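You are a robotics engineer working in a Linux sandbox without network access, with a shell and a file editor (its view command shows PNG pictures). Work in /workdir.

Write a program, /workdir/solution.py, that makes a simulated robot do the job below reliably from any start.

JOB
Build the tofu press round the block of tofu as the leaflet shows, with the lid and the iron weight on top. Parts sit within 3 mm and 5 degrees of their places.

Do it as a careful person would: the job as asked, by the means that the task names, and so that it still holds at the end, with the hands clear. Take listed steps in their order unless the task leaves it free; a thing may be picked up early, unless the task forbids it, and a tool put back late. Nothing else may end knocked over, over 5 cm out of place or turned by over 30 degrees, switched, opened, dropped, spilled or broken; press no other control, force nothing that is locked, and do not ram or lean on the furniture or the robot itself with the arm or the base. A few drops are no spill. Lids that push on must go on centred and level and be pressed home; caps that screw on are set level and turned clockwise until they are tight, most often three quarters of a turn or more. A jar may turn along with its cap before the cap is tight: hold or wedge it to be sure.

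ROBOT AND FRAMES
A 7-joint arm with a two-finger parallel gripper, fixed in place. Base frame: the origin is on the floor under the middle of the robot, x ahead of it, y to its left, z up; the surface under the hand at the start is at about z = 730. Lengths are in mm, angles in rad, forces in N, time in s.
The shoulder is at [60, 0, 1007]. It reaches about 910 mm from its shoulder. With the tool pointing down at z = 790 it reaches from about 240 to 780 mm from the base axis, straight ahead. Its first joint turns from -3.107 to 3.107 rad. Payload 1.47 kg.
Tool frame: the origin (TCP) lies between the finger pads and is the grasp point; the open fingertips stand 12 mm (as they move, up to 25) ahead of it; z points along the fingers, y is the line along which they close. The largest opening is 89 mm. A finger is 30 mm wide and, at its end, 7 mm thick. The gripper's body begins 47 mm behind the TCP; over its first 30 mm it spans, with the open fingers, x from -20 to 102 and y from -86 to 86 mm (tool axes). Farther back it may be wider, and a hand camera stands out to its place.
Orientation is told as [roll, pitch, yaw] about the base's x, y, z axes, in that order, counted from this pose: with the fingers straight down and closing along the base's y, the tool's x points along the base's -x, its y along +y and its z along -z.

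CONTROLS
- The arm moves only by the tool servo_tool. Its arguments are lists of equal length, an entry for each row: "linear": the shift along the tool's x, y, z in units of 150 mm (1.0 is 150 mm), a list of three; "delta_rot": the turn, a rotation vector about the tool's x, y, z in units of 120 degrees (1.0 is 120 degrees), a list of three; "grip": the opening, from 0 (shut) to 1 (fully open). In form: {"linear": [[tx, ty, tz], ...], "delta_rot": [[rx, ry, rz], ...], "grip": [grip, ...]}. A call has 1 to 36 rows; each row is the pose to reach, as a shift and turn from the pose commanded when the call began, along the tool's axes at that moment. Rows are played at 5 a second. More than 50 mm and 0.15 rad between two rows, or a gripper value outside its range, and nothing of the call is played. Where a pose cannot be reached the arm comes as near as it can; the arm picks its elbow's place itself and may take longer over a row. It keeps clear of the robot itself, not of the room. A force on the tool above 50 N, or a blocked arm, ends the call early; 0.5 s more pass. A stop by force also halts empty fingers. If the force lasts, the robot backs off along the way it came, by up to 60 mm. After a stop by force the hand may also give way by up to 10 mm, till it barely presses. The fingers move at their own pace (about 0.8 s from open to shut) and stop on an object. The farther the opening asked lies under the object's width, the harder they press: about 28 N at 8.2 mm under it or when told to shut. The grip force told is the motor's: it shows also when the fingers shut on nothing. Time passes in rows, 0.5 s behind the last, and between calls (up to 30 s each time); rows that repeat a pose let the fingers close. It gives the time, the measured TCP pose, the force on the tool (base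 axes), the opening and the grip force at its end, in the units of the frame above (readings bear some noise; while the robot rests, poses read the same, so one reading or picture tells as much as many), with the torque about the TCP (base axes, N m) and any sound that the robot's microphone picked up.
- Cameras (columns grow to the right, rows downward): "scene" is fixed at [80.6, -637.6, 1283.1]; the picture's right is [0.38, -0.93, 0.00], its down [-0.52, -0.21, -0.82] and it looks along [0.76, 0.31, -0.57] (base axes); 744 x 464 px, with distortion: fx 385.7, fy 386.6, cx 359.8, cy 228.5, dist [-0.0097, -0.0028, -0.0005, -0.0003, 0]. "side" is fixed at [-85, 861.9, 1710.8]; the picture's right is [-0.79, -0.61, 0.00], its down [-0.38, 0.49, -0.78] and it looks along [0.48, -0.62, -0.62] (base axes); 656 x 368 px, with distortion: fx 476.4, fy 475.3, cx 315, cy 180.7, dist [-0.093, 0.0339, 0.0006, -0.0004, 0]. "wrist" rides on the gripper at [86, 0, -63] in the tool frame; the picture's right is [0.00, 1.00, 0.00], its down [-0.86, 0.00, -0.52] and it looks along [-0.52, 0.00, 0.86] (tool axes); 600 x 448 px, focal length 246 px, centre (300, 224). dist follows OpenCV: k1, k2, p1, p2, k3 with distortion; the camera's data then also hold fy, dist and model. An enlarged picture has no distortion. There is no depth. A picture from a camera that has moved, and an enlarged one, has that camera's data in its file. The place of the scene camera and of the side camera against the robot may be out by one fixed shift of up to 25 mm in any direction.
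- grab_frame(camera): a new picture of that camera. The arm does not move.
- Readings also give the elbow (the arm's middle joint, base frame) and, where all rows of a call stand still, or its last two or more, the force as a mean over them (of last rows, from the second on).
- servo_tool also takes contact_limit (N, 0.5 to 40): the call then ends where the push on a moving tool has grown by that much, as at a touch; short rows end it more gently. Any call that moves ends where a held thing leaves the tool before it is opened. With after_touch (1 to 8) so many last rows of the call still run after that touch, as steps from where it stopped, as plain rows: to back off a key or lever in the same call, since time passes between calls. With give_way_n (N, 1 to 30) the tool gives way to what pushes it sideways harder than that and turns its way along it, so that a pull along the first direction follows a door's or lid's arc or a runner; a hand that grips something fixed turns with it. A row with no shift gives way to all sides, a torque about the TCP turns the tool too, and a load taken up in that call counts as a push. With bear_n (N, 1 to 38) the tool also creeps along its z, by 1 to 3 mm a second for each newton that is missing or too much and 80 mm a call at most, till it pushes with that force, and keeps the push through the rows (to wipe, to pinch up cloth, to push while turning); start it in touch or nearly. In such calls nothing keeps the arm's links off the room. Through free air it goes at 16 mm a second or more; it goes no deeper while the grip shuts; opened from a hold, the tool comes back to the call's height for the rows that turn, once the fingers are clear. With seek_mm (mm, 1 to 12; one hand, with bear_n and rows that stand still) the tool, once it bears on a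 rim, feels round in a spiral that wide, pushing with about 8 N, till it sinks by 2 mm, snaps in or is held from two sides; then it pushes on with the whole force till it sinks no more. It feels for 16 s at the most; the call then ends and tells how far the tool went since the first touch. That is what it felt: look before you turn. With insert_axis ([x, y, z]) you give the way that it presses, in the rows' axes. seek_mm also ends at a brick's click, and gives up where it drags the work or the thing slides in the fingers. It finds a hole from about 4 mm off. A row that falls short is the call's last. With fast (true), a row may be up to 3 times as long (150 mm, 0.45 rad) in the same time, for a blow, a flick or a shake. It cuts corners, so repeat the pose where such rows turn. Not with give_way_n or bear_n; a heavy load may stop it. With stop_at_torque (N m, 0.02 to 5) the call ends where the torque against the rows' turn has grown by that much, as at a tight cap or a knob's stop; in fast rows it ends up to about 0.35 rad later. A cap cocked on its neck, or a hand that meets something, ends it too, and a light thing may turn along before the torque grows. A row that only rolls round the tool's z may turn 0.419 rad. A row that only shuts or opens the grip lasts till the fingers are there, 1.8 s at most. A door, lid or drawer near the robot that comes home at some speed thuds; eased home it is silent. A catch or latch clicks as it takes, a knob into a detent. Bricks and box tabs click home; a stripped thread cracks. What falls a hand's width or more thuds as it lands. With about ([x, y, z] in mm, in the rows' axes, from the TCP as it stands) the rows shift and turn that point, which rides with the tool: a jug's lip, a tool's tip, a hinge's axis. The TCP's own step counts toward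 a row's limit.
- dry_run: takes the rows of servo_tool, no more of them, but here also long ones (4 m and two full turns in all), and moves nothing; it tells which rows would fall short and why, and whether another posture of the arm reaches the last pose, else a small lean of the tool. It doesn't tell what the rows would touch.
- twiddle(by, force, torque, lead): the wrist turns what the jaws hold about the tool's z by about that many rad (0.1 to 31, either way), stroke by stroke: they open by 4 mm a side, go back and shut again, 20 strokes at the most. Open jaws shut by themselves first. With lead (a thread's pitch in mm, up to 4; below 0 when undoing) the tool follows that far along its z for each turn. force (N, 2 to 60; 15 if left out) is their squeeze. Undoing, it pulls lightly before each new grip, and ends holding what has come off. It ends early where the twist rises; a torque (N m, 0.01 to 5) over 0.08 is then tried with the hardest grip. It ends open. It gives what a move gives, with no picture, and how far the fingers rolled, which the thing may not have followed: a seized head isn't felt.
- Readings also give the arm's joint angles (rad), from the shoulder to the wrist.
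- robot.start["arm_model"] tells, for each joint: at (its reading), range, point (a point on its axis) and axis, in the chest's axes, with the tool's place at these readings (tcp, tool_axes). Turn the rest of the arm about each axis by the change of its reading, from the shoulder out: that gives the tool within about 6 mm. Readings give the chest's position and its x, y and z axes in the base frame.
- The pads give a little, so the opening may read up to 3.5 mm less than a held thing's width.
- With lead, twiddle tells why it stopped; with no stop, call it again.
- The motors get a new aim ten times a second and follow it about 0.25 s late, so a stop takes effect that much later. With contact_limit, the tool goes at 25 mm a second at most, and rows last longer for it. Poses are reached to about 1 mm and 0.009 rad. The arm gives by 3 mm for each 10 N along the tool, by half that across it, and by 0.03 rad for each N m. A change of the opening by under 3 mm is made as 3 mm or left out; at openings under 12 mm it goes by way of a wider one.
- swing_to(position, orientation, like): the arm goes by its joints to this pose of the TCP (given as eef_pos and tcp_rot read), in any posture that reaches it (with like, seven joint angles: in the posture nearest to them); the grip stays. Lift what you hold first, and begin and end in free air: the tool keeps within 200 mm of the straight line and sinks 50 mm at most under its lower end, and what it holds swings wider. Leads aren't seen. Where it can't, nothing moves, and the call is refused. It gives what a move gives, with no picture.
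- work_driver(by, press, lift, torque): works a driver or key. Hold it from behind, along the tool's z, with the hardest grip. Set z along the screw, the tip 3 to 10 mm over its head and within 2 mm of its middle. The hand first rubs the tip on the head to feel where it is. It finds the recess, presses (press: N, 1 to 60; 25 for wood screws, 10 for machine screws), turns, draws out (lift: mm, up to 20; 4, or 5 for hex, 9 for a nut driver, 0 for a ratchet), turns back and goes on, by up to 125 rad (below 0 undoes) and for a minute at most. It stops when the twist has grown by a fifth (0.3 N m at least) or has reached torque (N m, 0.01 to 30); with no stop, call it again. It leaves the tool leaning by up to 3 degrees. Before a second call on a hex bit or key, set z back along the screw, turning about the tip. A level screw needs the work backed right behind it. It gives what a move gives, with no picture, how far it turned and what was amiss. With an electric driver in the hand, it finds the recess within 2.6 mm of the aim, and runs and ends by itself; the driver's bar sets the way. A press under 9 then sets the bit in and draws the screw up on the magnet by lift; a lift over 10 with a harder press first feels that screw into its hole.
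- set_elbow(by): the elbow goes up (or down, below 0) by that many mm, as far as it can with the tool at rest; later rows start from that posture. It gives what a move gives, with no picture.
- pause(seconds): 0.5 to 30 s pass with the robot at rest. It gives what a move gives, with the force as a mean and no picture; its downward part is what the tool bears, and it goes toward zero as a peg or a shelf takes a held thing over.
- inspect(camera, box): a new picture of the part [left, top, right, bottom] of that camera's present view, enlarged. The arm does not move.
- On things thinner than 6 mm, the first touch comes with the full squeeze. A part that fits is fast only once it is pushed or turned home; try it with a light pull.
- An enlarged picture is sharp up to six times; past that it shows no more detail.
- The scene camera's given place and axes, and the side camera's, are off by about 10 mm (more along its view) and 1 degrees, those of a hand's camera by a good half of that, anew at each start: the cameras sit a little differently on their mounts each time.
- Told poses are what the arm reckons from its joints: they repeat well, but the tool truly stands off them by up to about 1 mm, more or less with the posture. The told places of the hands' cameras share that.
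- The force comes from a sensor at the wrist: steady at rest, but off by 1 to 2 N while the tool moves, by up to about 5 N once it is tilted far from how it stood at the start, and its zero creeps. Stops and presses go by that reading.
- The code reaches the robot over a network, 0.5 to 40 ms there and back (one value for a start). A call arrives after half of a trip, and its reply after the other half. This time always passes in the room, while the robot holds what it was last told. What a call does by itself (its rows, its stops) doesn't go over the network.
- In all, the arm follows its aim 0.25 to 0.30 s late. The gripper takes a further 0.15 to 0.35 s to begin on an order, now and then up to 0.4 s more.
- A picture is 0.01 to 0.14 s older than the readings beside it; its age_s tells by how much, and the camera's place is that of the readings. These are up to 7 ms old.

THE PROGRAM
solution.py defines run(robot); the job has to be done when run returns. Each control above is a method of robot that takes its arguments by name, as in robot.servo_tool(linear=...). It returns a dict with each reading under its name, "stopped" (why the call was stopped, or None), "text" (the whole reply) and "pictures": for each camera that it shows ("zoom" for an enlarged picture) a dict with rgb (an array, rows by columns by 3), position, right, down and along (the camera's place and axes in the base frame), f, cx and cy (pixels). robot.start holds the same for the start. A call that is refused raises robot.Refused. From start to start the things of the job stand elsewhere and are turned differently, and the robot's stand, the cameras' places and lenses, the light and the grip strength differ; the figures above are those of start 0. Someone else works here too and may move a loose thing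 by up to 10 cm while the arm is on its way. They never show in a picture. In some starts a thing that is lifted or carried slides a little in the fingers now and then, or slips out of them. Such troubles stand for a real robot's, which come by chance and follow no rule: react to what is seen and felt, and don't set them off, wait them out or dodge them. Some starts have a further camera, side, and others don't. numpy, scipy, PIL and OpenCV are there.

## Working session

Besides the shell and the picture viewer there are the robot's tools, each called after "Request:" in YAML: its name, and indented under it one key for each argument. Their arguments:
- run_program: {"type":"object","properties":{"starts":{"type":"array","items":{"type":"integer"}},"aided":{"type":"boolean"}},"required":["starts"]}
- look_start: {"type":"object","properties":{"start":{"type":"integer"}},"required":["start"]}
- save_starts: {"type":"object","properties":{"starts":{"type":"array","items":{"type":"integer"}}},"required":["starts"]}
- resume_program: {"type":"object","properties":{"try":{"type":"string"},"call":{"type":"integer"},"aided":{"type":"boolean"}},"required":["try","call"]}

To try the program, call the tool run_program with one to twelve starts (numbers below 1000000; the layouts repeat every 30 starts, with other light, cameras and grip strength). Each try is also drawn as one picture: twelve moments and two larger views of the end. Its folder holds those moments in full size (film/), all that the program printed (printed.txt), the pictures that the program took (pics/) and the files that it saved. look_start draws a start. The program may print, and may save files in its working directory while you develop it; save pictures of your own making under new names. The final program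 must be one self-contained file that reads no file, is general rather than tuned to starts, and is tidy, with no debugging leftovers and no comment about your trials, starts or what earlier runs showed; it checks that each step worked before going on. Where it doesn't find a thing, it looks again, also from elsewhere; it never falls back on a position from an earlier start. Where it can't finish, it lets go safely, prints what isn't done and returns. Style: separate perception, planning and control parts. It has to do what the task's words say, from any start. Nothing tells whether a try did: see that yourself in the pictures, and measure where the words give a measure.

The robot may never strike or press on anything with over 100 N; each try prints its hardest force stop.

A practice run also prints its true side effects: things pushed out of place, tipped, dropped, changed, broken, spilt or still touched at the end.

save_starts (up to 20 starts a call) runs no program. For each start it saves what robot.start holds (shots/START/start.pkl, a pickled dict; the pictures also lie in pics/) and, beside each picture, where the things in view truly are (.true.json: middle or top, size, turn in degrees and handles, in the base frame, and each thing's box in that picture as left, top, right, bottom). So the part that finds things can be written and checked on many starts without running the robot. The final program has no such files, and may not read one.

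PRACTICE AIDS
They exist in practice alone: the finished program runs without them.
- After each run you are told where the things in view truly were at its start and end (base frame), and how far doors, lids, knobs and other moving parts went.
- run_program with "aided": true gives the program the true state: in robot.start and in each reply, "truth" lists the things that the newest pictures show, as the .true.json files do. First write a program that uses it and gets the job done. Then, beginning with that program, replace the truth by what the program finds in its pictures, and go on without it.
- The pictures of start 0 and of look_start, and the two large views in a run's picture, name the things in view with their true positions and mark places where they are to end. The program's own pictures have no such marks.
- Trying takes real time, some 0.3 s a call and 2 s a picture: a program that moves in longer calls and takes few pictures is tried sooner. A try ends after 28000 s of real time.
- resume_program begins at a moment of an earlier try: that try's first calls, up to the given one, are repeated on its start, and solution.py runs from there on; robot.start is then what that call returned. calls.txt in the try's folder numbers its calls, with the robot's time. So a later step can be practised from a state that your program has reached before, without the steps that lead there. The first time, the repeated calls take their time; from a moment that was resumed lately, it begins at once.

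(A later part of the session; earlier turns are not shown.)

```bash
cd /workdir; cat parts/45_*.py
```

```text
# =============================================================================
# Perception: what is where
# =============================================================================

ON_TABLE = (12, 12, 1.0, FIXED, FIXED, 0.15)
STANDING = (12, 12, 2.5, 0.003, 0.003, 0.15)
LOOSE = (12, 12, 10, 0.15, 0.15, 0.15)
ANY_HEIGHT = (12, 12, 12, FIXED, FIXED, 0.15)
UNCALIBRATED = (12, 12, 12, 0.03, 0.03, 0.15)
BUILT_IN = (3, 3, 1.2, 0.003, 0.003, 0.03)
SEATED = (3, 3, 2, 0.02, 0.03, 0.05)
ON_SLAB = (4, 4, 0.7, 0.005, 0.005, 0.05)
UNMOVED = (0.3, 0.2, 1, 0.002, 0.005, 0.005)
UNDER_WALLS = (2, 2, 1, 0.002, 0.002, 0.01)
WIDE_REACHES = (10, 6, 3, 1.5, 1.5)
NEAR_REACHES = (5, 3, 1.5, 1.5)
SLIDES = [(sink, swing) for swing in (0, -7, 7) for sink in (0, 4, 9, 14)]
LEANINGS = [shift(0, y, z) @ turn(X, deg(roll)) for y, z in ((0, 0), (-7, -4), (7, -4)) for roll in range(-54, 55, 9)]

# The ways a part may lie, the usual one first: (roll in degrees, height over the table).
BOARD_RESTS = ((0, 8), (0, 0), (90, 0), (90, 20), (110, 0), (70, 0), (0, 24), (22, 18), (45, 16))
RESTS = {
    TOFU: ((0, 4), (0, 26), (90, 4)),
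    LONG: BOARD_RESTS,
    SHORT: BOARD_RESTS,
    LID: ((0, 0), (0, 16), (0, 74), (0, 96), (110, 0)),
    RING: ((0, 0), (0, 12), (0, 26), (0, 90), (90, 0)),
}


class Part:
    """A part of the press: where it is, and the places on the slab that it may take."""

    def __init__(self, shape, places):
        self.shape, self.places = shape, places
        self.name = shape.name
        self.pose = self.hunch = None
        self.place = None
        self.failed_grips = []
        self.misfits = self.shoves = 0

    def corners(self):
        return self.shape.corners(self.pose)


def face_points(shape, pose):
    """Points spread over the part's upper face."""
    up = np.argmax(np.abs(pose[2, :3]))
    spread = [np.linspace(-0.33, 0.33, 4) if k != up else [0.5 * np.sign(pose[2, up])] for k in range(3)]
    return carry(pose, np.array(list(itertools.product(*spread))) * shape.size - Z * shape.size[2] / 2)


def core_points(shape, pose):
    """Points spread over the plane that halves the part's thickness."""
    spread = [[0.0] if thin else (-0.22, 0.0, 0.22) for thin in shape.thin_way]
    return carry(pose, np.array(list(itertools.product(*spread))) * shape.size - Z * shape.size[2] / 2)


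def middle_of(shape, pose):
    return carry(pose, -Z * shape.size[2] / 2)


def flipped(shape, pose):
    """The same outline, upside down."""
    return pose @ about(-Z * shape.size[2] / 2, turn(X, np.pi))


def levelled(pose, z=None):
    return level(pose[0, 3], pose[1, 3], pose[2, 3] if z is None else z, yaw_of(pose))


def facing(pose, like):
    """The pose of a symmetric thing, or that pose turned end for end, whichever is nearer to another."""
    return pose @ turn(Z, np.pi * (pose[:3, 0] @ like[:3, 0] < 0))


def is_home(shape, pose, goal, slack=1.0):
    """Whether a part is in its place, with some margin left for what the pictures cannot tell."""
    miss = (middle_of(shape, pose) - middle_of(shape, goal)) / slack
    angle = (tilt_of(pose) if shape is RING else gap(facing(pose, goal), goal)[1]) / slack
    return np.hypot(*miss[:2]) < (1.8 if shape is RING else 2.2) and -4.5 < miss[2] < 2.3 and angle < deg(1.6 if shape in BOARDS else 3.5)


def area_round(pose, reach):
    return [(centre - reach, centre + reach) for centre in pose[:2, 3]]


class Scene:
    def __init__(self):
        self.mount = NOMINAL_MOUNT
        self.table = TABLE_Z
        self.slab = self.rack = self.leaflet = self.grey = None
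        self.spots = []
        wall, lid = LONG.size[2] - GROOVE_DEPTH, TOFU_HEIGHT + LID_THICKNESS
        self.tofu = Part(TOFU, [shift(z=TOFU_HEIGHT)])
        grooves = [shift(0, s * GROOVE_Y, wall) for s in (-1, 1)]
        slots = [level(s * SLOT_X, 0, wall, deg(90)) for s in (-1, 1)]
        self.boards = [Part(LONG, grooves), Part(LONG, grooves), Part(SHORT, slots), Part(SHORT, slots)]
        self.lid = Part(LID, [shift(z=lid)])
        self.ring = Part(RING, [shift(z=lid + RING_HEIGHT)])
        self.parts = [self.tofu, *self.boards, self.lid, self.ring]
        self.racked = [(board, place) for board, (_, place) in zip(self.boards, RACK_PLACES)]
        self.press_lost = False

    def placed(self):
        return [part for part in self.parts if part.place is not None]

    def loose(self):
        return [part for part in self.parts if part.place is None]

    def missing(self):
        return ["slab"] * self.press_lost + [part.name for part in self.parts if part.pose is None]

    def free_places(self, part):
        taken = [other.place for other in self.placed()]
        return [place for place in part.places if not any(place is t for t in taken)]

    def set_slab(self, pose):
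        """The parts that are built in move with the slab."""
        for part in self.placed():
            part.pose = pose @ inverse(self.slab) @ part.pose
        self.slab = pose

    def boxes(self, without=(), grow=0.0):
        """Everything known that stands on the table."""
        things = [(SLAB, self.slab), (RACK, self.rack)] + [(p.shape, p.pose) for p in self.parts if p not in without]
        boxes = [b for shape, pose in things if pose is not None and shape not in without
                 for b in shape.boxes(pose, grow)]
        if self.leaflet is not None:
            sheet = self.leaflet @ rigid(np.c_[X, np.cross(LEAFLET_UP, X), LEAFLET_UP])
            boxes.append((sheet @ shift(0, 20, 150), np.array([210, 22, 150]) + grow))
        return boxes

    def press(self):
        """The slab with the parts that are built in, as one shape."""
        members = [(part.shape, inverse(self.slab) @ part.pose) for part in self.placed()]
        return joined("press", SLAB.size, [(SLAB, np.eye(4)), *members])

    # ---- following things from picture to picture

    def is_upended(self, board, fit, views, blockers):
        """Whether the views show a board's slots on the other side from where the fit has them."""
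        def evidence(pose):
            total = 0.0
            for edges in filter(len, (Edges(view, self.mount, board.slots, pose, blockers) for view in views)):
                edges.search(2.0)
                total += edges.weight @ (edges.misses(self.mount, pose, 1.2)[1] - 0.5 * max(fit.score, 0.55))
            return total

        return evidence(flipped(board, fit.pose)) > evidence(fit.pose) + 3

    def track(self, part, views, guess=None, reaches=WIDE_REACHES):
        """Fits a part near where it was last seen. A rigid part is taken as upright if that fits as well."""
        guess = part.pose if guess is None else guess
        blockers = self.boxes([part], 1.5)
        fit = fit_shape(part.shape, guess, views, self.mount, LOOSE, blockers, reaches)
        if part.shape in BOARDS and fit.score > 0.4 and self.is_upended(part.shape, fit, views, blockers):
            guess = flipped(part.shape, fit.pose)
            fit = fit_shape(part.shape, guess, views, self.mount, LOOSE, blockers, NEAR_REACHES)
        if part.shape is not TOFU and min(tilt_of(guess), tilt_of(fit.pose)) < deg(4):
            start = levelled(guess if tilt_of(guess) < deg(4) else fit.pose)
            upright = fit_shape(part.shape, start, views, self.mount, STANDING, blockers, reaches)
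            if upright.score > fit.score - 0.04:
                return upright
        return fit

    def track_held(self, part, view, grip):
        """Fits a part between the pads, where it can only slide and swing.

        Tofu is as narrow as the grip. The lid's edges are easily taken for those
        of the walls behind it, so it counts as unmoved unless a slide fits far better.
        """
        shape = make_tofu(view.opening) if part.shape is TOFU else part.shape
        pose = view.tool @ inverse(grip.squared(inverse(part.pose) @ view.tool))
        across = view.tool[:3, 1]
        up = max(pose[:3, :3].T, key=lambda axis: abs(axis[2]) - abs(axis @ across))
        up = up * np.sign(up[2])
        pads = rigid(np.c_[np.cross(across, up), across, up], carry(view.tool, Z * (fingertip(view.opening) - 10)))
        held = inverse(pads) @ pose
        model = joined(shape.name, shape.size, [(shape, held)])
        freedom = (5, 1.2, 4, grip.play, 0.08, 0.1 if shape is LID else grip.play + 0.008)
        blockers, best = self.boxes([part], 1.0), None
        for sink, swing in SLIDES:
            guess = pads @ turn(Y, deg(swing)) @ shift(z=-sink)
            fit = fit_shape(model, guess, [view], self.mount, freedom, blockers, (6, 3, 1.5, 1.5))
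            if fit.seen > 15 and (best is None or fit.score > best.score + 0.02):
                best = fit
            if best and best.score > 0.72 and gap(pads, best.pose)[0] < 2.5:
                break
        if best and shape is LID:
            unmoved = fit_shape(model, pads, [view], self.mount, UNMOVED, blockers, (1.5, 1.5))
            best = unmoved if unmoved.score > best.score - 0.15 else best
        if best:
            best.pose = best.pose @ held
        return best

    def track_press(self, views, least=0.45):
        """Fits the slab with what is built on it. Returns whether it is about where it was."""
        anchor = levelled(self.slab, self.table + SLAB_HEIGHT)
        fit = fit_shape(self.press(), self.slab, views, self.mount, BUILT_IN,
                        self.boxes([SLAB, *self.placed()], 2.0), NEAR_REACHES, anchor=anchor)
        found = fit.score >= (0.5 if len(views) == 1 else least)
        if found:
            self.set_slab(fit.pose)
        return found

    def track_slab(self, views, least=0.65):
        """Fits the slab by itself, in views that show it on both sides of the walls, since these may lean."""
        fit = fit_shape(SLAB, levelled(self.slab), views, self.mount, UNDER_WALLS, self.boxes([SLAB], 1.0), (3, 2, 1.5))
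        found = fit.score > least and fit.seen > 22
        if found:
            self.slab = fit.pose
        return found

    # ---- calibrating

    def sight_slab(self, view, area):
        """Where the slab seems to be in one view. Before the camera is calibrated, it may seem higher or lower."""
        best = None
        for guess in TableMap([view], self.mount, area).candidates(SLAB, shift(z=self.table + SLAB_HEIGHT), np.pi, 2):
            for share in (0, 0.05, -0.05):
                start = shift(*share * (view.tool @ self.mount - guess)[:3, 3]) @ guess
                start = fit_shape(SLAB, start, [view], self.mount, ANY_HEIGHT, (), (12, 8, 4)).pose
                fit = fit_shape(SLAB, start, [view], self.mount, UNCALIBRATED, (), (4, 2, 1.5))
                if fit.seen > 100 and fit.score > (best.score if best else 0.36):
                    best = fit
        return best

    def spot_slab(self, views):
        fits = [fit for fit in (self.sight_slab(view, WORK_AREA) for view in views) if fit]
        if fits:
            self.slab = levelled(max(fits, key=lambda fit: fit.score * min(fit.seen, 250)).pose, TABLE_Z + SLAB_HEIGHT)
        return bool(fits)

    def calibrate(self, close_views, wide_views):
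        """Finds how the hand camera sits on its mount, and the table's height, from the views of the slab that agree."""
        sightings = [(view, self.sight_slab(view, area_round(self.slab, 160))) for view in close_views]
        sightings = [(view, facing(fit.pose, self.slab)) for view, fit in sightings if fit and fit.score > 0.5]
        for subset in itertools.chain(*(itertools.combinations(sightings, count) for count in (5, 4, 3))):
            mount, slab, error = hand_eye(*zip(*subset), self.slab)
            if error < 0.6:
                break
        else:
            return False
        fit = fit_shape(SLAB, slab, close_views + wide_views, mount, (20, 20, 0.2, FIXED, FIXED, 0.1), (),
                        (3, 2, 1.5, 1.5), (3, 3, 3, 0.006, 0.006, 0.006))
        if fit.score < 0.35:
            return False
        self.slab, self.mount, self.table = fit.pose, fit.mount, fit.pose[2, 3] - SLAB_HEIGHT
        middle = carry(self.slab, [(x, y, 0) for x in range(-45, 46, 15) for y in (-18, -8, 8, 18)])
        self.grey = median_at(middle, close_views, self.mount, map(log_colours, close_views))
        return True

    # ---- searching

    def search(self, table_map, shape, rest, sweep, freedom=ON_TABLE, without=(), count=3):
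        """Fits of the likeliest places of a shape, the best first."""
        blockers = self.boxes([shape, *without], 1.5)
        fits = [fit_shape(shape, guess, table_map.views, self.mount, freedom, blockers, (8, 4, 2, 1.5))
                for guess in table_map.candidates(shape, raised(rest, self.table), sweep, count)]
        return sorted((fit for fit in fits if fit.seen > 15), key=lambda fit: -fit.score)

    def find_press(self, table_map):
        """Finds the slab again, with what is built on it or else by itself."""
        for shape, hiding in ((self.press(), [SLAB, *self.placed()]), (SLAB, self.placed())):
            fits = self.search(table_map, shape, shift(z=SLAB_HEIGHT), 2 * np.pi, without=hiding)
            if fits and fits[0].score > 0.45:
                self.set_slab(facing(fits[0].pose, self.slab))
                return True
        return False

    def find_leaflet(self, table_map):
        fits = self.search(table_map, LEAFLET, np.eye(4), 2 * np.pi)
        if fits and fits[0].score > 0.35:
            self.leaflet = fits[0].pose

    def find_rack(self, table_map):
        """Finds the rack, with the boards that last stood in it."""
        members = [(RACK, np.eye(4))] + [(board.shape, place) for board, place in self.racked]
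        fits = self.search(table_map, joined(RACK.name, RACK.size, members), shift(z=RACK.size[2]), 2 * np.pi,
                           without=[RACK, *self.boards])
        if fits and fits[0].score > 0.42:
            self.rack = fits[0].pose
            for board, place in self.racked:
                if board.pose is None:
                    board.pose = self.rack @ place

    def is_taken(self, part, pose):
        """Whether a part in this pose would be sunk in the table or another thing, or be a board that is known already."""
        shape = part.shape
        points = np.vstack([face_points(shape, pose), middle_of(shape, pose)])
        solids = self.boxes([part, self.lid] if shape is RING else [part])
        if depth_inside(points, solids) > 2.5 or shape.corners(pose)[:, 2].min() < self.table - 6:
            return True
        others = [board.shape.boxes(board.pose, 2.0) for board in self.boards if board is not part and board.pose is not None]
        return any(sum(depth_inside(point, boxes) > 0 for point in core_points(shape, pose)) >= 3 for boxes in others)

    def merit(self, part, fit, views):
        """The score of a fit; less if the colour is wrong, and none if it is mostly hidden or its place is taken."""
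        shape, images = part.shape, [tints(view, self.grey) for view in views]
        tint = median_at(face_points(shape, fit.pose), views, self.mount, images, self.boxes([part]))
        in_view = sum(Edges(view, self.mount, shape, fit.pose, ()).weight.sum() for view in views)
        if tint is None or fit.seen < max(15, 0.25 * in_view) or self.is_taken(part, fit.pose):
            return 0.0
        return fit.score - 0.28 * (not looks_right(shape, tint))

    def fits_of(self, part, table_map):
        """Lists of fits: in the part's own places, in each way that it may lie, and as a wooden one may have fallen."""
        shape = part.shape
        yield [self.track(part, table_map.views, self.slab @ place) for place in self.free_places(part)]
        for roll, height in RESTS[shape]:
            sweep = 2 * np.pi if roll else np.pi * (shape is not RING)
            freedom = LOOSE if roll or height > 8 or shape is TOFU else STANDING
            yield self.search(table_map, shape, shape.lying(turn(X, deg(roll)), height), sweep, freedom, [part], 6)
        if shape not in (TOFU, RING):
            wood = WoodMap(table_map, self.grey, self.boxes([part, RACK, SLAB], 2.5))
            yield [self.track(part, table_map.views, guess) for guess in wood.candidates(shape)]

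    def leaning_fits(self, part, views, ranking):
        """Fits of a board whose top edge is where one of the best fits so far has it, but which leans otherwise."""
        tops = []
        for merit, pose in ranking:
            if merit > 0.25 and tilt_of(pose) < deg(60) and all(gap(pose, top)[0] > 7 for top in tops):
                tops.append(levelled(pose))
        return [fit_shape(part.shape, top @ leaning, views, self.mount, LOOSE, self.boxes([part], 1.5), NEAR_REACHES)
                for top in tops[:4] for leaning in LEANINGS]

    def ranked(self, part, views, fits, ranking):
        """The (merit, pose) pairs of earlier and new fits, the best first. A new one must be clearly better to lead."""
        merged = sorted([*ranking, *((self.merit(part, fit, views), fit.pose) for fit in fits)], key=lambda pair: -pair[0])
        return merged if merged[0][0] > ranking[0][0] + 0.02 else [ranking[0], *merged]

    def find_part(self, part, table_map, margin):
        """Takes the fit of most merit; a good upright one ends the search. A weak one is kept as a hunch."""
        shape, views, ranking = part.shape, table_map.views, [(0.0, None)]
        least = 0.42 if shape in (LID, RING) else 0.52
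        for fits in self.fits_of(part, table_map):
            ranking = self.ranked(part, views, fits, ranking)
            if ranking[0][0] > least + 0.1 and tilt_of(ranking[0][1]) < deg(10):
                break
        if shape in BOARDS and ranking[0][0] < 0.7:
            ranking = self.ranked(part, views, self.leaning_fits(part, views, ranking), ranking)
        merit, pose = ranking[0]
        part.hunch = pose if merit > 0.3 else None
        if merit > least + margin:
            fit = self.track(part, views, pose, NEAR_REACHES)
            if self.merit(part, fit, views) > least - 0.06:
                part.pose, part.failed_grips = fit.pose, []

    def find_missing(self, table_map, margin=0.0):
        """Searches for everything whose place is not known. With a margin, only clear fits of the parts count."""
        if self.press_lost:
            self.press_lost = not self.find_press(table_map)
        if self.leaflet is None:
            self.find_leaflet(table_map)
        if self.rack is None:
            self.find_rack(table_map)
        for part in self.loose():
            if part.pose is None:
                self.find_part(part, table_map, margin)

    def forget_moved(self, views, centre, held=None):
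        """Follows what has been pushed a little near a place, and forgets where the things that have gone were."""
        def near(pose):
            return pose is not None and np.hypot(*(pose - centre)[:2, 3]) < 260

        if near(self.slab):
            self.press_lost = not (self.track_press(views) or self.track_slab(views, 0.42) or self.track_press(views, 0.35))
        loose = [part for part in self.loose() if part is not held and part.pose is not None]
        if near(self.rack):
            places = [(part, inverse(self.rack) @ part.pose) for part in loose if part.shape in BOARDS]
            self.racked = [(b, place) for b, place in places if tilt_of(place) < 0.1 and np.abs(place[:3, 3]).max() < 85]
            fit = fit_shape(RACK, self.rack, views, self.mount, ON_TABLE, self.boxes([RACK], 1.5), WIDE_REACHES)
            self.rack = fit.pose if fit.score > 0.4 else None
        for part in loose:
            if near(part.pose):
                fit = self.track(part, views)
                if fit.seen > 15:
                    part.pose = fit.pose if self.merit(part, fit, views) > 0.5 else None

    def forget_knocked(self, views):
        """No longer counts as built in the walls that have been knocked out of their places."""
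        for board in self.boards:
            if board.place is not None:
                fit = self.fit_seated(board, views)
                if fit.seen > 60 and (fit.score < 0.4 or not is_home(board.shape, fit.pose, self.slab @ board.place, 2.2)):
                    board.place = board.pose = None

    def tofu_shows(self):
        """Whether the tofu is on the slab, and nothing but the walls near it."""
        covers = [part for part in (*self.loose(), self.lid)
                  if np.all(np.abs(carry(inverse(self.slab), middle_of(part.shape, part.pose))[:2]) < (110, 75))]
        return self.tofu.place is not None and not covers

    # ---- judging

    def adopt(self, part):
        """Counts a loose part as built in if it sits in one of its free places; with less margin after misfits."""
        for place in self.free_places(part):
            if is_home(part.shape, part.pose, self.slab @ place, np.clip(0.85 + 0.15 * part.misfits, 1.0, 1.3)):
                part.place, part.pose = place, facing(self.slab @ place, part.pose)
                return True
        return False

    def fit_seated(self, part, views):
        return fit_shape(part.shape, part.pose, views, self.mount, SEATED, self.boxes([part], 1.0), NEAR_REACHES)

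    def track_seated(self, part, views):
        """Fits a part that should be in the press. Returns whether the views show it."""
        fit = self.fit_seated(part, views)
        if fit.score >= 0.45:
            part.pose = fit.pose
        return fit.score >= 0.45

    def tofu_miss(self, views):
        """How far the tofu on the slab lies from its place, or None if the views do not show it."""
        tofu, home = self.tofu, self.slab @ self.tofu.place
        best = None
        for guess in (tofu.pose, *(home @ shift(x) for x in (0, -10, 10, -20, 20, -30, 30))):
            fit = fit_shape(TOFU, guess, views, self.mount, ON_SLAB, self.boxes([tofu], 1.0), (6, 3, 1.5, 1.5))
            if fit.score > (best.score if best else 0.55):
                best = fit
            if fit.score > 0.8:
                break
        if best is None:
            return None
        tofu.pose = levelled(best.pose, home[2, 3])
        return (tofu.pose - home)[:3, 3]

    def confirm(self, part, views):
        return self.track_seated(part, views) and self.adopt(part)
```

```bash
cd /workdir; cat parts/50_*.py parts/55_*.py parts/60_*.py
```

```text
# =============================================================================
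# Planning: reach, paths and view points
# =============================================================================

MAX_WRIST_TURN = 2.7
MAX_TOOL_TILT = deg(63)


class Kinematics:
    """What the arm can reach with its elbow up, from the arm model of the start."""

    def __init__(self, start):
        model = start["arm_model"]
        points, axes = np.array(model["point"]), np.array(model["axis"])
        self.shoulder = points[1] + start["chest position"]
        self.upper = np.linalg.norm(points[3] - points[1])
        self.fore = np.linalg.norm(points[5] - points[3])
        to_tcp = np.array(model["tcp"]) - points[5]
        self.hand = to_tcp @ axes[6]
        self.offset = np.linalg.norm(to_tcp - self.hand * axes[6])

    def wrist(self, tool):
        """The wrist's centre from the shoulder, and the outward direction across the tool."""
        flange = tool[:3, 3] - self.hand * tool[:3, 2] - self.shoulder
        outward = unit(flange - (flange @ tool[:3, 2]) * tool[:3, 2])
        return flange - self.offset * outward, outward

    def margins(self, tool):
        """By how much the wrist could go farther out, and come nearer to the robot's body."""
        centre = self.wrist(tool)[0]
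        stretch = np.linalg.norm(centre)
        from_column = np.hypot(np.hypot(*(centre + self.shoulder)[:2]), max(centre[2], 0))
        return self.upper + self.fore - stretch, min(stretch - 180.0, from_column - 240.0)

    def spare_reach(self, tool):
        return min(self.margins(tool))

    def wrist_turn(self, tool):
        """The last joint's angle: 0 with the hand camera on the far side."""
        outward = self.wrist(tool)[1]
        return np.arctan2(np.cross(outward, tool[:3, 0]) @ tool[:3, 2], outward @ tool[:3, 0])

    def reaches(self, tool, margin=4.0):
        return self.spare_reach(tool) >= margin and abs(self.wrist_turn(tool)) <= MAX_WRIST_TURN

    def posture(self, tool):
        """Rough joint angles of the plain, elbow-up posture."""
        centre = self.wrist(tool)[0]
        return [float(np.arctan2(centre[1], centre[0])), 0.0, 0.0, 1.8, 0.0, 1.4, float(self.wrist_turn(tool))]

    def path(self, start, end, step=30.0, held=np.eye(4)):
        """Poses from start to end, turning the way round that the last joint allows.

        The frame `held`, fixed to the tool, goes straight and only turns about
        the vertical, apart from the difference between its two tilts.
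        """
        a, b = start @ held, end @ held
        relative = Rotation.from_matrix(b[:3, :3] @ a[:3, :3].T)
        quaternion = relative.as_quat()
        yaw = wrap(2 * np.arctan2(quaternion[2], quaternion[3]))
        lean = rotvec(rotation(-Z * yaw) @ relative.as_matrix())
        azimuth = wrap(np.arctan2(end[1, 3], end[0, 3]) - np.arctan2(start[1, 3], start[0, 3]))
        wanted = azimuth - (self.wrist_turn(end) - self.wrist_turn(start))
        if abs(wanted - yaw) > np.pi + 0.5:
            yaw += 2 * np.pi * np.sign(wanted - yaw)
        angle = np.hypot(yaw, np.linalg.norm(lean))
        travel = np.linalg.norm(b[:3, 3] - a[:3, 3]) + angle * np.linalg.norm(held[:3, 3])
        count = int(max(travel / step, angle / 0.11)) + 3
        shares = np.cumsum(np.minimum(np.minimum(np.arange(count), np.arange(count)[::-1]) + 1.0, 2.0))
        back = inverse(held)
        return [rigid(rotation(Z * yaw * s) @ rotation(lean * s) @ a[:3, :3], a[:3, 3] + s * (b - a)[:3, 3]) @ back
                for s in shares / shares[-1]]


def leans_toward_wall(tool):
    """Whether the wrist would stand out toward the wall at the table's right end, or the shelf on it."""
    x, y, _ = backed(tool, 350)[:3, 3]
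    return y < min(tool[1, 3] - 30, RIGHT_LIMIT - 80 * (x > 250))


def tool_pose(place, yaw, pitch=0.0):
    """Fingers down, turned by yaw; a positive pitch swings the camera's view toward straight down."""
    return rigid(rotation(Z * yaw) @ TOOL_DOWN @ rotation(Y * pitch), place)


def view_pose(point, yaw, pitch, distance, off_axis=0.25):
    """The tool pose that shows a point in the part of the picture that the fingers leave free."""
    pose = tool_pose(NONE, yaw, pitch)
    seen = carry(NOMINAL_MOUNT, distance * np.array([0, -np.sin(off_axis), np.cos(off_axis)]))
    pose[:3, 3] = point - pose[:3, :3] @ seen
    return pose

# =============================================================================
# Planning: the ways to hold each part
# =============================================================================

TWO_WAYS, ALL_ROUND = deg([0, 180]), deg(np.arange(0, 360, 15))
PAD = np.array([(x, 0, z) for x in np.linspace(-15, 15, 31) for z in np.linspace(-36, 0, 37)])
FLAT_DEPTH = 7.3


class Handling:
    """How a kind of part is gripped from above and put in.

    width: across the grip. opening: on the way in. top, depth: the fingers reach
    that deep under that height. offsets, spins: the grips to choose from; the first offset
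    is the best, which for a long board is one that lets the camera see down its end.
    hovers: the heights over its place at which it is lined up. push, overshoot: it is
    seated with that force at most, and aimed that far under its place.
    """

    def __init__(self, width, opening, top, depth, offsets, spins, hovers, push, overshoot):
        self.width, self.opening, self.top, self.depth = width, opening, top, depth
        self.offsets, self.spins, self.hovers, self.push, self.overshoot = offsets, spins, hovers, push, overshoot


HANDLING = {
    TOFU: Handling(56, FULL_OPENING, 0, 38, (0, -8, 8), TWO_WAYS, (45, 12), 2.0, 2.0),
    LONG: Handling(9, 36, 0, 15.5, (-20, -30, 0, 15, 30), TWO_WAYS, (70, 14), 10.0, 1.8),
    SHORT: Handling(9, 36, 0, 15.5, (0,), TWO_WAYS, (80, 41), 10.0, 1.8),
    LID: Handling(18, 50, PEG_HEIGHT, 38, (0,), ALL_ROUND, (60, 30), 2.0, -0.4),
    RING: Handling(56, FULL_OPENING, 0, 23, (0,), ALL_ROUND, (68, 14), 3.0, 0.0),
}


class Grip:
    """A way to hold a part.

    pose: the tool in the part's frame. width: between the pads. opening, parting: on
    the way in and out. settle: how the part moves as the fingers shut on it.
    shallow: only the fingertips hold it.
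    """

    def __init__(self, shape, pose, width, opening, parting, cost, settle=np.eye(4), shallow=False):
        self.shape, self.pose, self.cost, self.settle, self.shallow = shape, pose, cost, settle, shallow
        self.width, self.opening, self.parting = width, opening, parting
        self.play = 0.03 if shallow else 0.02 if shape is TOFU else 0.005

    def tool(self, part):
        return part.pose @ self.settle @ self.pose

    def squared(self, pose):
        """The nearest tool pose in the part's frame at which both pads lie flat on it."""
        on_barrel = self.shape in (LID, RING) and abs(self.pose[2, 1]) < 0.5
        across = unit(pose[:3, 1] * (1, 1, 0)) if on_barrel else self.pose[:3, 1]
        slip = self.pose[:3, 3] @ self.pose[:3, 1] - pose[:3, 3] @ across
        return rigid(rotation(np.cross(pose[:3, 1], across)) @ pose[:3, :3], pose[:3, 3] + slip * across)


def pinch(width, depth, backward, pitch):
    """The tool over a face at z = 0 that its fingers pass by `depth`, and the x of the pad's points below the face."""
    pose = tool_pose(NONE, np.pi * backward, deg(pitch))
    pad = carry(pose, PAD + Z * fingertip(width))
    drop = -depth - pad[:, 2].min()
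    return raised(pose, drop), pad[pad[:, 2] + drop < 0, 0]


def pitch_cost(pitch):
    return 0.4 * abs(pitch) - 0.3 * min(pitch, 0)


def top_grips(shape):
    """Grips from above, with which a part can go into its place. The fingers may tip a board toward them."""
    handling = HANDLING[shape]
    leans = (0, -3, 3, -5, 5, -7, 7, -10, 10) if shape in BOARDS else (0,)
    for pitch in range(-10, 56, 5):
        pose, bite = pinch(handling.width, handling.depth + 2 * abs(np.sin(deg(pitch))), False, pitch)
        for offset, spin, lean in itertools.product(handling.offsets, handling.spins, leans):
            tipped = about((0, -np.sign(lean) * THICKNESS / 2, -shape.size[2]), turn(X, deg(lean)))
            yield Grip(shape, level(0, 0, handling.top, spin) @ shift(offset - bite.mean()) @ pose, handling.width,
                       handling.opening, handling.width + 12,
                       pitch_cost(pitch) + 0.2 * abs(offset - handling.offsets[0]) + 2.0 * abs(lean), tipped)


def fingertip_touches():
    """The (cost, pose) pairs of the shut fingers just over the middle of a face."""
    for pitch, spin in itertools.product((0, 15, 30, 45), ALL_ROUND[::6]):
        pose, bite = pinch(0, 1.0, False, pitch)
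        yield pitch_cost(pitch), turn(Z, spin) @ shift(-bite.mean(), 0, 6) @ pose


def flat_grips(board):
    """Grips on a board that lies on a face: across its height, or across the tab between a slot and its end.

    A board held by a tab can be turned upright.
    """
    length, _, height = board.size
    tab = length / 2 - board.slot_x - SLOT_WIDTH / 2
    outward = Z if board.slots_up else -Z
    for side, backward, pitch in itertools.product((-1, 1), (False, True), range(-25, 61, 5)):
        normal = Y * side
        face = rigid(np.c_[np.cross(Z, normal), Z, normal], normal * THICKNESS / 2 - Z * height / 2)
        pose, bite = pinch(height, FLAT_DEPTH, backward, pitch)
        for offset in (0, -20, 20):
            yield Grip(board, face @ shift(offset - bite.mean()) @ pose, height, FULL_OPENING, FULL_OPENING,
                       pitch_cost(pitch) + 0.25 * abs(offset), shallow=True)
        pose, bite = pinch(tab, FLAT_DEPTH, backward, pitch)
        for end in (-1, 1):
            place = normal * THICKNESS / 2 + X * end * (length - tab) / 2 - Z * SLOT_DEPTH
            face = rigid(np.c_[outward, np.cross(normal, outward), normal], place)
            start = max(2.5, 14 - np.ptp(bite) / 2) if board.slots_up else 2.5
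            yield Grip(board, face @ shift(start - bite.min()) @ pose, tab, tab + 2.8, tab + 2.8,
                       15 + 0.1 * abs(pitch) - 0.3 * min(pitch, 0), shallow=True)


def edge_grips(shape):
    """Grips across the thickness of a part that stands or leans on an edge; by the fingertips, if little of it is free."""
    normal, is_round = shape.thin_way, shape is RING
    width = normal @ shape.size
    opening = min(width + 24, FULL_OPENING)
    depths = {TOFU: (34,), RING: (22,)}.get(shape, (22, 13, FLAT_DEPTH))
    for angle, depth in itertools.product(ALL_ROUND[::1 if is_round else 6], depths):
        outward = rotation(normal * angle) @ X
        along = np.cross(normal, outward)
        reach, span = (RING_RADIUS, 0) if is_round else np.abs([outward @ shape.size, along @ shape.size]) / 2
        edge = rigid(np.c_[along, normal, outward], outward * reach - Z * shape.size[2] / 2)
        pitches = (0,) if is_round else range(-45, 46, 15)
        for backward, pitch, offset in itertools.product((False, True), pitches, {0, -0.6 * span, 0.6 * span}):
            pose, bite = pinch(width, depth, backward, pitch)
            cost = 0.3 * abs(pitch) + 0.2 * abs(offset) + 0.1 * reach + (depths[0] - depth) * (1.5 + 0.1 * abs(pitch))
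            yield Grip(shape, edge @ shift(offset - bite.mean()) @ pose, width, opening, opening, cost, shallow=depth < 15)


def dragging_grips(tofu):
    """Grips that reach farther than one that lifts: near the tofu's end, leaning over it, or at a slant.

    Fingers that shut at a slant turn the tofu.
    """
    breadth, depth = tofu.size[1], 40.0
    for pitch, roll in itertools.product(range(0, 61, 10), (0, -15, 15, -21, 21, -26, 26)):
        cos, sin = np.cos(deg(roll)), abs(np.sin(deg(roll)))
        width = breadth * cos + depth * sin
        pose, bite = pinch(width, (depth * cos - breadth * sin) / 2, False, pitch)
        pose = shift(-bite.mean(), 0, -depth / 2) @ turn(X, deg(roll)) @ pose
        for offset, slant, spin in itertools.product((0, 20, 35), (0, -12, 12, -24, 24), TWO_WAYS):
            end = turn(Z, spin) @ shift(offset)
            cost = 0.2 * pitch + 0.5 * abs(roll) + 0.1 * offset + 0.6 * abs(slant)
            yield Grip(tofu, end @ pose, width, FULL_OPENING, FULL_OPENING, cost, about(end[:3, 3], turn(Z, deg(slant))))
# =============================================================================
# Planning: clearance, routes and the choice of a grip
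# =============================================================================

INSERT, REST, DRAG, SHOVE = "insert", "rest", "drag", "shove"


def box_points(low, high, spacing):
    """Points on the faces of a box."""
    axes = [np.linspace(a, b, int(np.ceil((b - a) / spacing)) + 1) for a, b in zip(low, high)]
    grid = np.stack(np.meshgrid(*axes), -1).reshape(-1, 3)
    return grid[np.any(np.isclose(grid, low) | np.isclose(grid, high), axis=1)]


def solid_points(boxes, spacing):
    return np.vstack([carry(pose, box_points(-half, half, spacing)) for pose, half in boxes])


HAND_BODY = np.vstack([box_points((-20, -86, -77), (20, 86, -47), 18), box_points((20, -45, -90), (105, 45, -47), 18),
                       box_points((-55, -60, -170), (60, 60, -77), 25), box_points((-50, -50, -300), (50, 50, -170), 35)])


@functools.lru_cache(maxsize=64)
def hand_points(opening):
    return np.vstack([solid_points(finger_boxes(np.eye(4), opening), 8), HAND_BODY])


def clearance(points, boxes, table):
    """The least distance of the points from the boxes and the table; below zero where they collide."""
    least = points[:, 2].min() - table
    low, high = points.min(0), points.max(0)
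    for pose, half in boxes:
        if np.linalg.norm(np.clip(pose[:3, 3], low, high) - pose[:3, 3]) - np.linalg.norm(half) < least:
            least = min(least, box_distances(points, pose, half).min())
    return least


def cheapest(options, further_cost, bound=np.inf):
    """The (cost, choice) pair that is cheapest once its further cost, which takes time to work out, is added."""
    best = bound, None
    for cost, choice in sorted(options, key=lambda option: option[0]):
        if cost >= best[0]:
            break
        cost += further_cost(choice)
        if cost < best[0]:
            best = cost, choice
    return best


class Planner:
    def __init__(self, scene, kinematics):
        self.scene, self.kinematics = scene, kinematics

    def room(self, points, poses, without=()):
        cloud = np.vstack([carry(pose, points) for pose in poses])
        return clearance(cloud, self.scene.boxes(without), self.scene.table)

    # ---- routes

    def within_reach(self, tool, margin=8.0):
        """The pose, moved toward the robot or away from it as far as its reach calls for."""
        far, near = self.kinematics.margins(tool)
        way = unit((self.kinematics.shoulder - tool[:3, 3]) * (1, 1, 0)) * (1 if far < near else -1)
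        for distance in range(0, 300, 2):
            pose = shift(*way * distance) @ tool
            if self.kinematics.spare_reach(pose) >= margin:
                return pose
        return tool

    def rise(self, tool, height, step=12.0):
        """A path straight up, which bends only where the reach ends."""
        heights = np.linspace(0, height, int(height / step) + 2)[1:]
        return [self.within_reach(raised(tool, h), 2.5) for h in heights]

    def route(self, start, end, opening, part=None, step=30.0):
        """A path for the hand, and the part that it holds, that is within reach and keeps clear; or None."""
        points, held = hand_points(opening), np.eye(4)
        if part is not None:
            held = inverse(start) @ part.pose
            points = np.vstack([points, solid_points(part.shape.boxes(held), 15)])
        needed = min(15.0, *(self.room(points, [pose], [part]) - 2 for pose in (start, end)))
        reach = min(3.0, *(self.kinematics.spare_reach(pose) - 0.5 for pose in (start, end)))
        best = 12.0, None
        for rise, radius in ((None, None), (0, None), (0, 620), (40, 620), (40, 520), (100, 520), (180, 450)):
            stops = [start, end]
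            if rise is not None:
                top = max(start[2, 3], end[2, 3]) + rise
                middle = [self.within_reach(self.at_radius(raised(p, top - p[2, 3]), radius)) for p in stops]
                stops = [start, *middle, end]
            path = [pose for a, b in zip(stops, stops[1:]) if gap(a, b)[0] > 1 or b is end
                    for pose in self.kinematics.path(a, b, step, held)]
            short = max(0, reach - min(map(self.kinematics.spare_reach, path)))
            short += 100 * max(0, max(abs(self.kinematics.wrist_turn(p)) for p in path[1:]) - 2.95)
            short += max(0, needed - min(self.room(points, path[i:i + 3], [part]) for i in range(0, len(path), 3)))
            if short < best[0]:
                best = short, path
            if short == 0:
                break
        return best[1]

    @staticmethod
    def at_radius(tool, radius):
        distance = np.hypot(*tool[:2, 3])
        if radius is None or distance <= radius:
            return tool
        return shift(*tool[:2, 3] * (radius / distance - 1)) @ tool

    # ---- what a pose costs

    def reach_cost(self, tools):
        """The cost of a set of tool poses to the arm; infinite if one is out of its reach."""
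        spare = min(map(self.kinematics.spare_reach, tools))
        wrist = max(abs(self.kinematics.wrist_turn(tool)) for tool in tools)
        tilted = any(tool[2, 2] > -np.cos(MAX_TOOL_TILT) or leans_toward_wall(tool) for tool in tools)
        if spare < 3 or wrist > MAX_WRIST_TURN or tilted:
            return np.inf
        return 0.6 * max(0, 18 - spare) + 4 * max(0, 7 - spare) + 8 * max(0, wrist - 2.0) + 0.5 * wrist

    def room_cost(self, tools, opening, part):
        """The cost of how near the hand comes to anything but the part; infinite if it collides."""
        room = self.room(hand_points(opening), tools, [part])
        return np.inf if room < 1.0 else 0.8 * max(0, 15 - room) + 3 * max(0, 4 - room)

    def pick_cost(self, part, grip):
        tool = grip.tool(part)
        if depth_inside(carry(tool, hand_points(grip.opening)), part.shape.boxes(part.pose)) > -1.0:
            return np.inf
        if depth_inside(carry(tool, hand_points(grip.width)), self.scene.boxes([part, SLAB, RACK])) > 0:
            return np.inf
        failures = sum(np.all(np.less(gap(grip.pose, pose), (12, 0.2))) for pose in part.failed_grips)
        way_in = [tool, raised(tool, 18), backed(tool, 25), backed(tool, 55)]
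        if self.kinematics.margins(way_in[-1])[1] < 0:
            return np.inf
        return 20 * failures + self.room_cost(way_in, grip.opening, part)

    # ---- where a held part can go: each gives the least cost, and the choice or None

    def goal(self, place, spin):
        return self.scene.slab @ place @ turn(Z, spin)

    def best_place(self, part, grip, grasp):
        """A free place in the press, and which way round the part goes in."""
        def tools(choice):
            tool = self.goal(*choice) @ grasp
            return [tool, raised(tool, HANDLING[part.shape].hovers[0] + 10), backed(tool, 30)]

        spins = ALL_ROUND if part.shape is RING else TWO_WAYS
        options = [(self.reach_cost(tools(choice)) + 8 - 0.01 * np.hypot(*self.goal(*choice)[:2, 3]), choice)
                   for choice in itertools.product(self.scene.free_places(part), spins)]
        return cheapest(options, lambda choice: self.room_cost(tools(choice), grip.parting, part))

    @staticmethod
    def attitudes(shape, grasp):
        """The (cost, attitude) pairs in which a held part can be left: upright, flat, or leaning so that it tips flat."""
        plain = [(80 * abs(roll), turn(X, roll * np.pi / 2)) for roll in ((0, 1, -1) if shape in BOARDS else (0,))]
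        plain = [(cost, attitude) for cost, attitude in plain if (attitude @ grasp)[2, 2] < -np.cos(MAX_TOOL_TILT)]
        if plain:
            return plain
        leaning = [turn(X, deg(roll)) @ tool_pose(NONE, 0, deg(pitch)) @ inverse(grasp)
                   for roll, pitch in itertools.product((-45, 45), (0, 20))]
        ups = [attitude[2, :3] @ shape.thin_way for attitude in leaning]
        return [(100, attitude) for attitude, up in zip(leaning, ups) if (up if shape is LID else abs(up)) > 0.6]

    def best_rest(self, part, grip, grasp):
        """A pose on a bare spot of the table; a board that cannot stand there is laid so that its tab is in reach."""
        shape, options = part.shape, []
        radius = np.hypot(*shape.size[::2]) / 2
        for detour, attitude in self.attitudes(shape, grasp):
            lying = shape.lying(attitude, self.scene.table)
            for (room, spot), yaw in itertools.product(self.scene.spots, ALL_ROUND[::2]):
                rest = level(*spot[:2], 0, yaw) @ lying
                tool = rest @ grasp
                cost = detour + self.reach_cost([tool, raised(tool, 90)]) + max(0, radius + 30 - room)
                cost += 2 * abs(self.kinematics.wrist_turn(tool))
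                if detour and shape in BOARDS:
                    by_tab = tool_pose(spot, np.arctan2(rest[1, 2], rest[0, 2]), deg(50))
                    cost += min(self.reach_cost([by_tab, backed(by_tab, 90)]), 100)
                if room > radius - 10:
                    options.append((cost, rest))

        def further_cost(rest):
            room = clearance(solid_points(shape.boxes(rest), 15), self.scene.boxes([part]), -np.inf)
            return np.inf if room < 15 else max(0, 50 - room) + self.room_cost([rest @ grasp], grip.parting, part)

        return cheapest(options, further_cost)

    def best_drag(self, part, grip, grasp):
        """A tool pose on the way to which the tofu slides nearer and turns its end to the robot."""
        start = part.pose @ grip.settle
        inward = unit((self.kinematics.shoulder - start[:3, 3]) * (1, 1, 0))
        outline, options = solid_points(part.shape.boxes(np.eye(4)), 15), []
        for distance, heading, yaw in itertools.product((30, 70, 120), deg([0, -35, 35]), deg([0, -20, 20, -40, 40])):
            end = shift(*rotation(Z * heading) @ inward * distance) @ start @ turn(Z, yaw)
            cost = 0.3 * (130 - distance * np.cos(heading)) + 25 * abs(end[:3, 1] @ inward)
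            options.append((cost, end @ grasp))

        def further_cost(end):
            path = self.kinematics.path(start @ grasp, end, 8, inverse(grasp))
            cloud = np.vstack([carry(tool @ inverse(grasp), outline) for tool in path[::3]])
            if clearance(cloud, self.scene.boxes([part]), -np.inf) < 5:
                return np.inf
            return self.reach_cost(path[2:]) + self.room_cost(path[::3], grip.parting, part)

        return cheapest(options, further_cost)

    def best_touch(self, part, move):
        """A tool pose from which the fingertips can bear on the upper face of a part and draw it along."""
        def way(tool):
            return [raised(tool, 45), *(shift(*move * share) @ tool for share in np.linspace(0, 1, 4))]

        face = level(*face_points(part.shape, part.pose).mean(0), yaw_of(part.pose))
        options = [(cost + self.reach_cost(way(face @ pose)), face @ pose) for cost, pose in fingertip_touches()]
        return cheapest(options, lambda tool: self.room_cost(way(tool), 0, part))

    def best_shove(self, part):
        """A shift that brings a part into the open, and within easy reach. A board on its edge can only go lengthways."""
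        points, boxes = solid_points(part.shape.boxes(part.pose), 12), self.scene.boxes([part])
        middle, options = middle_of(part.shape, part.pose), []
        needed = min(clearance(points, boxes, -np.inf), 5.0) - 2.0
        if abs(part.pose[2, :3] @ part.shape.thin_way) > np.cos(deg(35)):
            moves = [rotation(Z * heading) @ X * distance for distance in (40, 80, 120) for heading in ALL_ROUND]
        else:
            moves = [unit(part.pose[:3, 0] * (1, 1, 0)) * distance for distance in (-65, 65) if part.shape in BOARDS]
        for move in moves:
            rooms = [clearance(points + move * share, boxes, -np.inf) for share in np.linspace(0.1, 1, 6)]
            if min(rooms) > needed:
                beyond = max(0, abs(np.hypot(*(middle + move)[:2]) - 520) - 80)
                options.append((max(0, 60 - rooms[-1]) + 0.1 * np.linalg.norm(move) + 0.4 * beyond, move))
        return cheapest(options, lambda move: self.best_touch(part, move)[0])

    def overhead_view(self):
        """A tool pose whose camera stands straight over the slab, with the slab's long way across the picture."""
        slab = self.scene.slab
        tools = [view_pose(slab[:3, 3], yaw_of(slab) + deg(yaw), deg(15), 270, deg(16)) for yaw in (90, -90)]
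        return self.within_reach(min(tools, key=lambda tool: abs(self.kinematics.wrist_turn(tool))))

    # ---- the choice of a grip

    def plan(self, part):
        """The cost, grip and purpose of the best next move of a part; one that no grip fits has to be shoved."""
        shape = part.shape
        ways = [(0, INSERT, top_grips, self.best_place), (50, REST, top_grips, self.best_rest),
                (75, REST, edge_grips, self.best_rest)]
        if shape in BOARDS:
            ways.append((60, REST, flat_grips, self.best_rest))
        if shape is TOFU:
            ways.append((90, DRAG, dragging_grips, self.best_drag))
        best = np.inf, None, None
        for detour, purpose, grips, onward in ways:
            def further_cost(grip):
                cost = self.pick_cost(part, grip)
                return cost + onward(part, grip, grip.pose)[0] if cost < np.inf else cost

            if detour < best[0]:
                options = [(detour + grip.cost + self.reach_cost([grip.tool(part), raised(grip.tool(part), 15)]), grip)
                           for grip in grips(shape)]
                cost, grip = cheapest(options, further_cost, best[0])
                if grip is not None:
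                    best = cost, grip, purpose
        return best if best[1] else (1000 + self.best_shove(part)[0], None, SHOVE)
```

```bash
cd /workdir; cat parts/70_*.py
```

```text
# =============================================================================
# Control: the arm, the gripper and the hand camera
# =============================================================================

MAX_ROWS = 36
FELL_SHORT = "it fell short"


class Trouble(Exception):
    """A step did not work out."""


class Stuck(Exception):
    """The job cannot be finished."""


def short_steps(poses):
    """The poses after the first, with more put in where a row would be too long."""
    for a, b in zip(poses, poses[1:]):
        count = int(max(np.divide(gap(a, b), (48, 0.145)))) + 1
        yield from (a @ twist(untwist(inverse(a) @ b) * (i + 1) / count) for i in range(count))


class Arm:
    def __init__(self, robot):
        self.robot = robot
        self.kinematics = Kinematics(robot.start)
        self.reading = robot.start
        self.opening = FULL_OPENING
        self.offsets = []
        self.pictured, self.still = None, True
        picture = robot.start["pictures"]["wrist"]
        self.told_mount = told_mount(picture, self.told_pose())
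        self.first_view = self.note(picture)
        self.aim = self.pose

    @property
    def width(self):
        return self.reading["width"]

    @property
    def force(self):
        return np.array(self.reading["ft_force"])

    @property
    def twisted(self):
        """Whether the upper arm or the forearm has rolled far, or the wrist bends back: joints may then come to their ends."""
        _, _, upper_roll, _, fore_roll, wrist, _ = self.reading["joint angles"]
        return abs(upper_roll) > 1.3 or abs(fore_roll) > 1.5 or wrist < 0.2

    @property
    def pose(self):
        """The tool's pose, on the scale of the hand camera's told places, which are the finer ones."""
        if self.pictured is not None:
            return self.pictured
        offset, pose = np.mean(self.offsets[-12:], axis=0), self.told_pose()
        return rigid(rotation(offset[3:]) @ pose[:3, :3], pose[:3, 3] + offset[:3])

    def told_pose(self):
        turned = Rotation.from_euler("xyz", self.reading["tcp_rot"]).as_matrix()
        return rigid(turned @ TOOL_DOWN, self.reading["eef_pos"])

    def note(self, picture):
        view = View(picture, self.width, self.told_mount)
        if self.pictured is None:
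            told = self.told_pose()
            self.offsets.append(np.r_[(view.tool - told)[:3, 3], rotvec(view.tool[:3, :3] @ told[:3, :3].T)])
        self.pictured = view.tool
        return view

    def take(self, reading, aim):
        """Keeps track of the commanded pose, from which the rows of the next call count."""
        self.reading, self.pictured, self.still = reading, None, False
        distance, angle = gap(aim, self.pose)
        if reading["stopped"] or distance > 3.5 or angle > 0.02:
            self.aim = self.pose
        elif gap(aim, self.aim)[0] > 10:
            self.aim = aim @ twist(0.25 * untwist(inverse(aim) @ self.pose))
        else:
            self.aim = aim
        return reading["stopped"]

    def settle(self):
        """Lets the arm come to rest; the force is then a mean."""
        if not self.still:
            self.reading, self.still = self.robot.pause(seconds=0.7), True

    def picture(self, box=None):
        self.settle()
        if box is None:
            picture = self.robot.grab_frame(camera="wrist")["pictures"]["wrist"]
        else:
            picture = self.robot.inspect(camera="wrist", box=[int(b) for b in box])["pictures"]["zoom"]
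        return self.note(picture)

    def close_up(self, points, mount, margin=12.0):
        """An enlarged picture of these points, and of a margin (mm) round them."""
        self.settle()
        lens = self.first_view
        pixels, depth = lens.project(mount, carry(lens.tool @ inverse(self.pose), points))
        rim = (margin * lens.f / np.maximum(depth, 30))[:, None]
        low = np.clip((pixels - rim).min(0), 0, lens.size - 80)
        high = np.clip((pixels + rim).max(0), low + 75, lens.size)
        return self.picture(np.r_[low, high])

    def play(self, poses, **options):
        """Plays one call of rows. Returns why it was stopped, or None."""
        steps = np.array([untwist(inverse(self.aim) @ pose) for pose in poses])
        try:
            reading = self.robot.servo_tool(
                linear=(steps[:, :3] / 150).tolist(), delta_rot=(steps[:, 3:] / deg(120)).tolist(),
                grip=[float(np.clip(self.opening / FULL_OPENING, 0, 1))] * len(poses), **options)
        except self.robot.Refused as refusal:
            raise Trouble(f"a move was refused ({refusal})") from refusal
        return self.take(reading, poses[-1])

    def follow(self, poses, **options):
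        """Plays a path in as few calls as the limits of a call allow. Returns why it did not get there, or None."""
        poses = list(short_steps([self.aim, *poses]))
        while poses:
            count = 1
            while count < min(len(poses), MAX_ROWS) and gap(self.aim, poses[count])[1] < 2.8:
                count += 1
            stopped = self.play(poses[:count], **options)
            if stopped:
                return stopped
            if np.any(np.greater(gap(self.pose, poses[count - 1]), (25, 0.15))):
                return FELL_SHORT
            poses = poses[count:]
        return None

    def lower(self, top, depth, limit, step=0.8):
        """Goes to a pose close by, then slowly straight down until a touch."""
        count = int(np.clip(depth / step, 3, MAX_ROWS - 1))
        return self.play([raised(top, -depth * i / count) for i in range(count + 1)], contact_limit=limit)

    def rub(self, shifts, force):
        """Moves sideways while bearing down with a force."""
        rows = [shift(*offset) @ self.aim for offset in shifts]
        stopped = self.play(rows, bear_n=force, insert_axis=(-self.aim[2, :3]).tolist())
        self.aim = self.pose
        return stopped

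    def wiggle(self, radius, force):
        """Bears down lightly and circles, so that a part that has caught on a rim finds its way in."""
        radii = np.interp(np.arange(24), (0, 8, 17, 22), (0.3, radius, radius, 0))
        return self.rub([rotation(Z * i * np.pi / 4) @ X * r for i, r in enumerate(radii)], force)

    def swing(self, target):
        """Goes by the joints into the plain posture. Returns whether it got there."""
        angles = Rotation.from_matrix(target[:3, :3] @ TOOL_DOWN).as_euler("xyz")
        try:
            reading = self.robot.swing_to(position=target[:3, 3].tolist(), orientation=angles.tolist(),
                                          like=self.kinematics.posture(target))
        except self.robot.Refused:
            return False
        return not self.take(reading, target)

    def grip(self, opening):
        self.opening = opening
        return self.play([self.aim] * 2)

    def let_go(self, opening):
        """Takes the push off before opening, so that the fingers do not spring forward."""
        self.play([raised(self.pose, 0.5)] * 2)
        return self.grip(opening)
```

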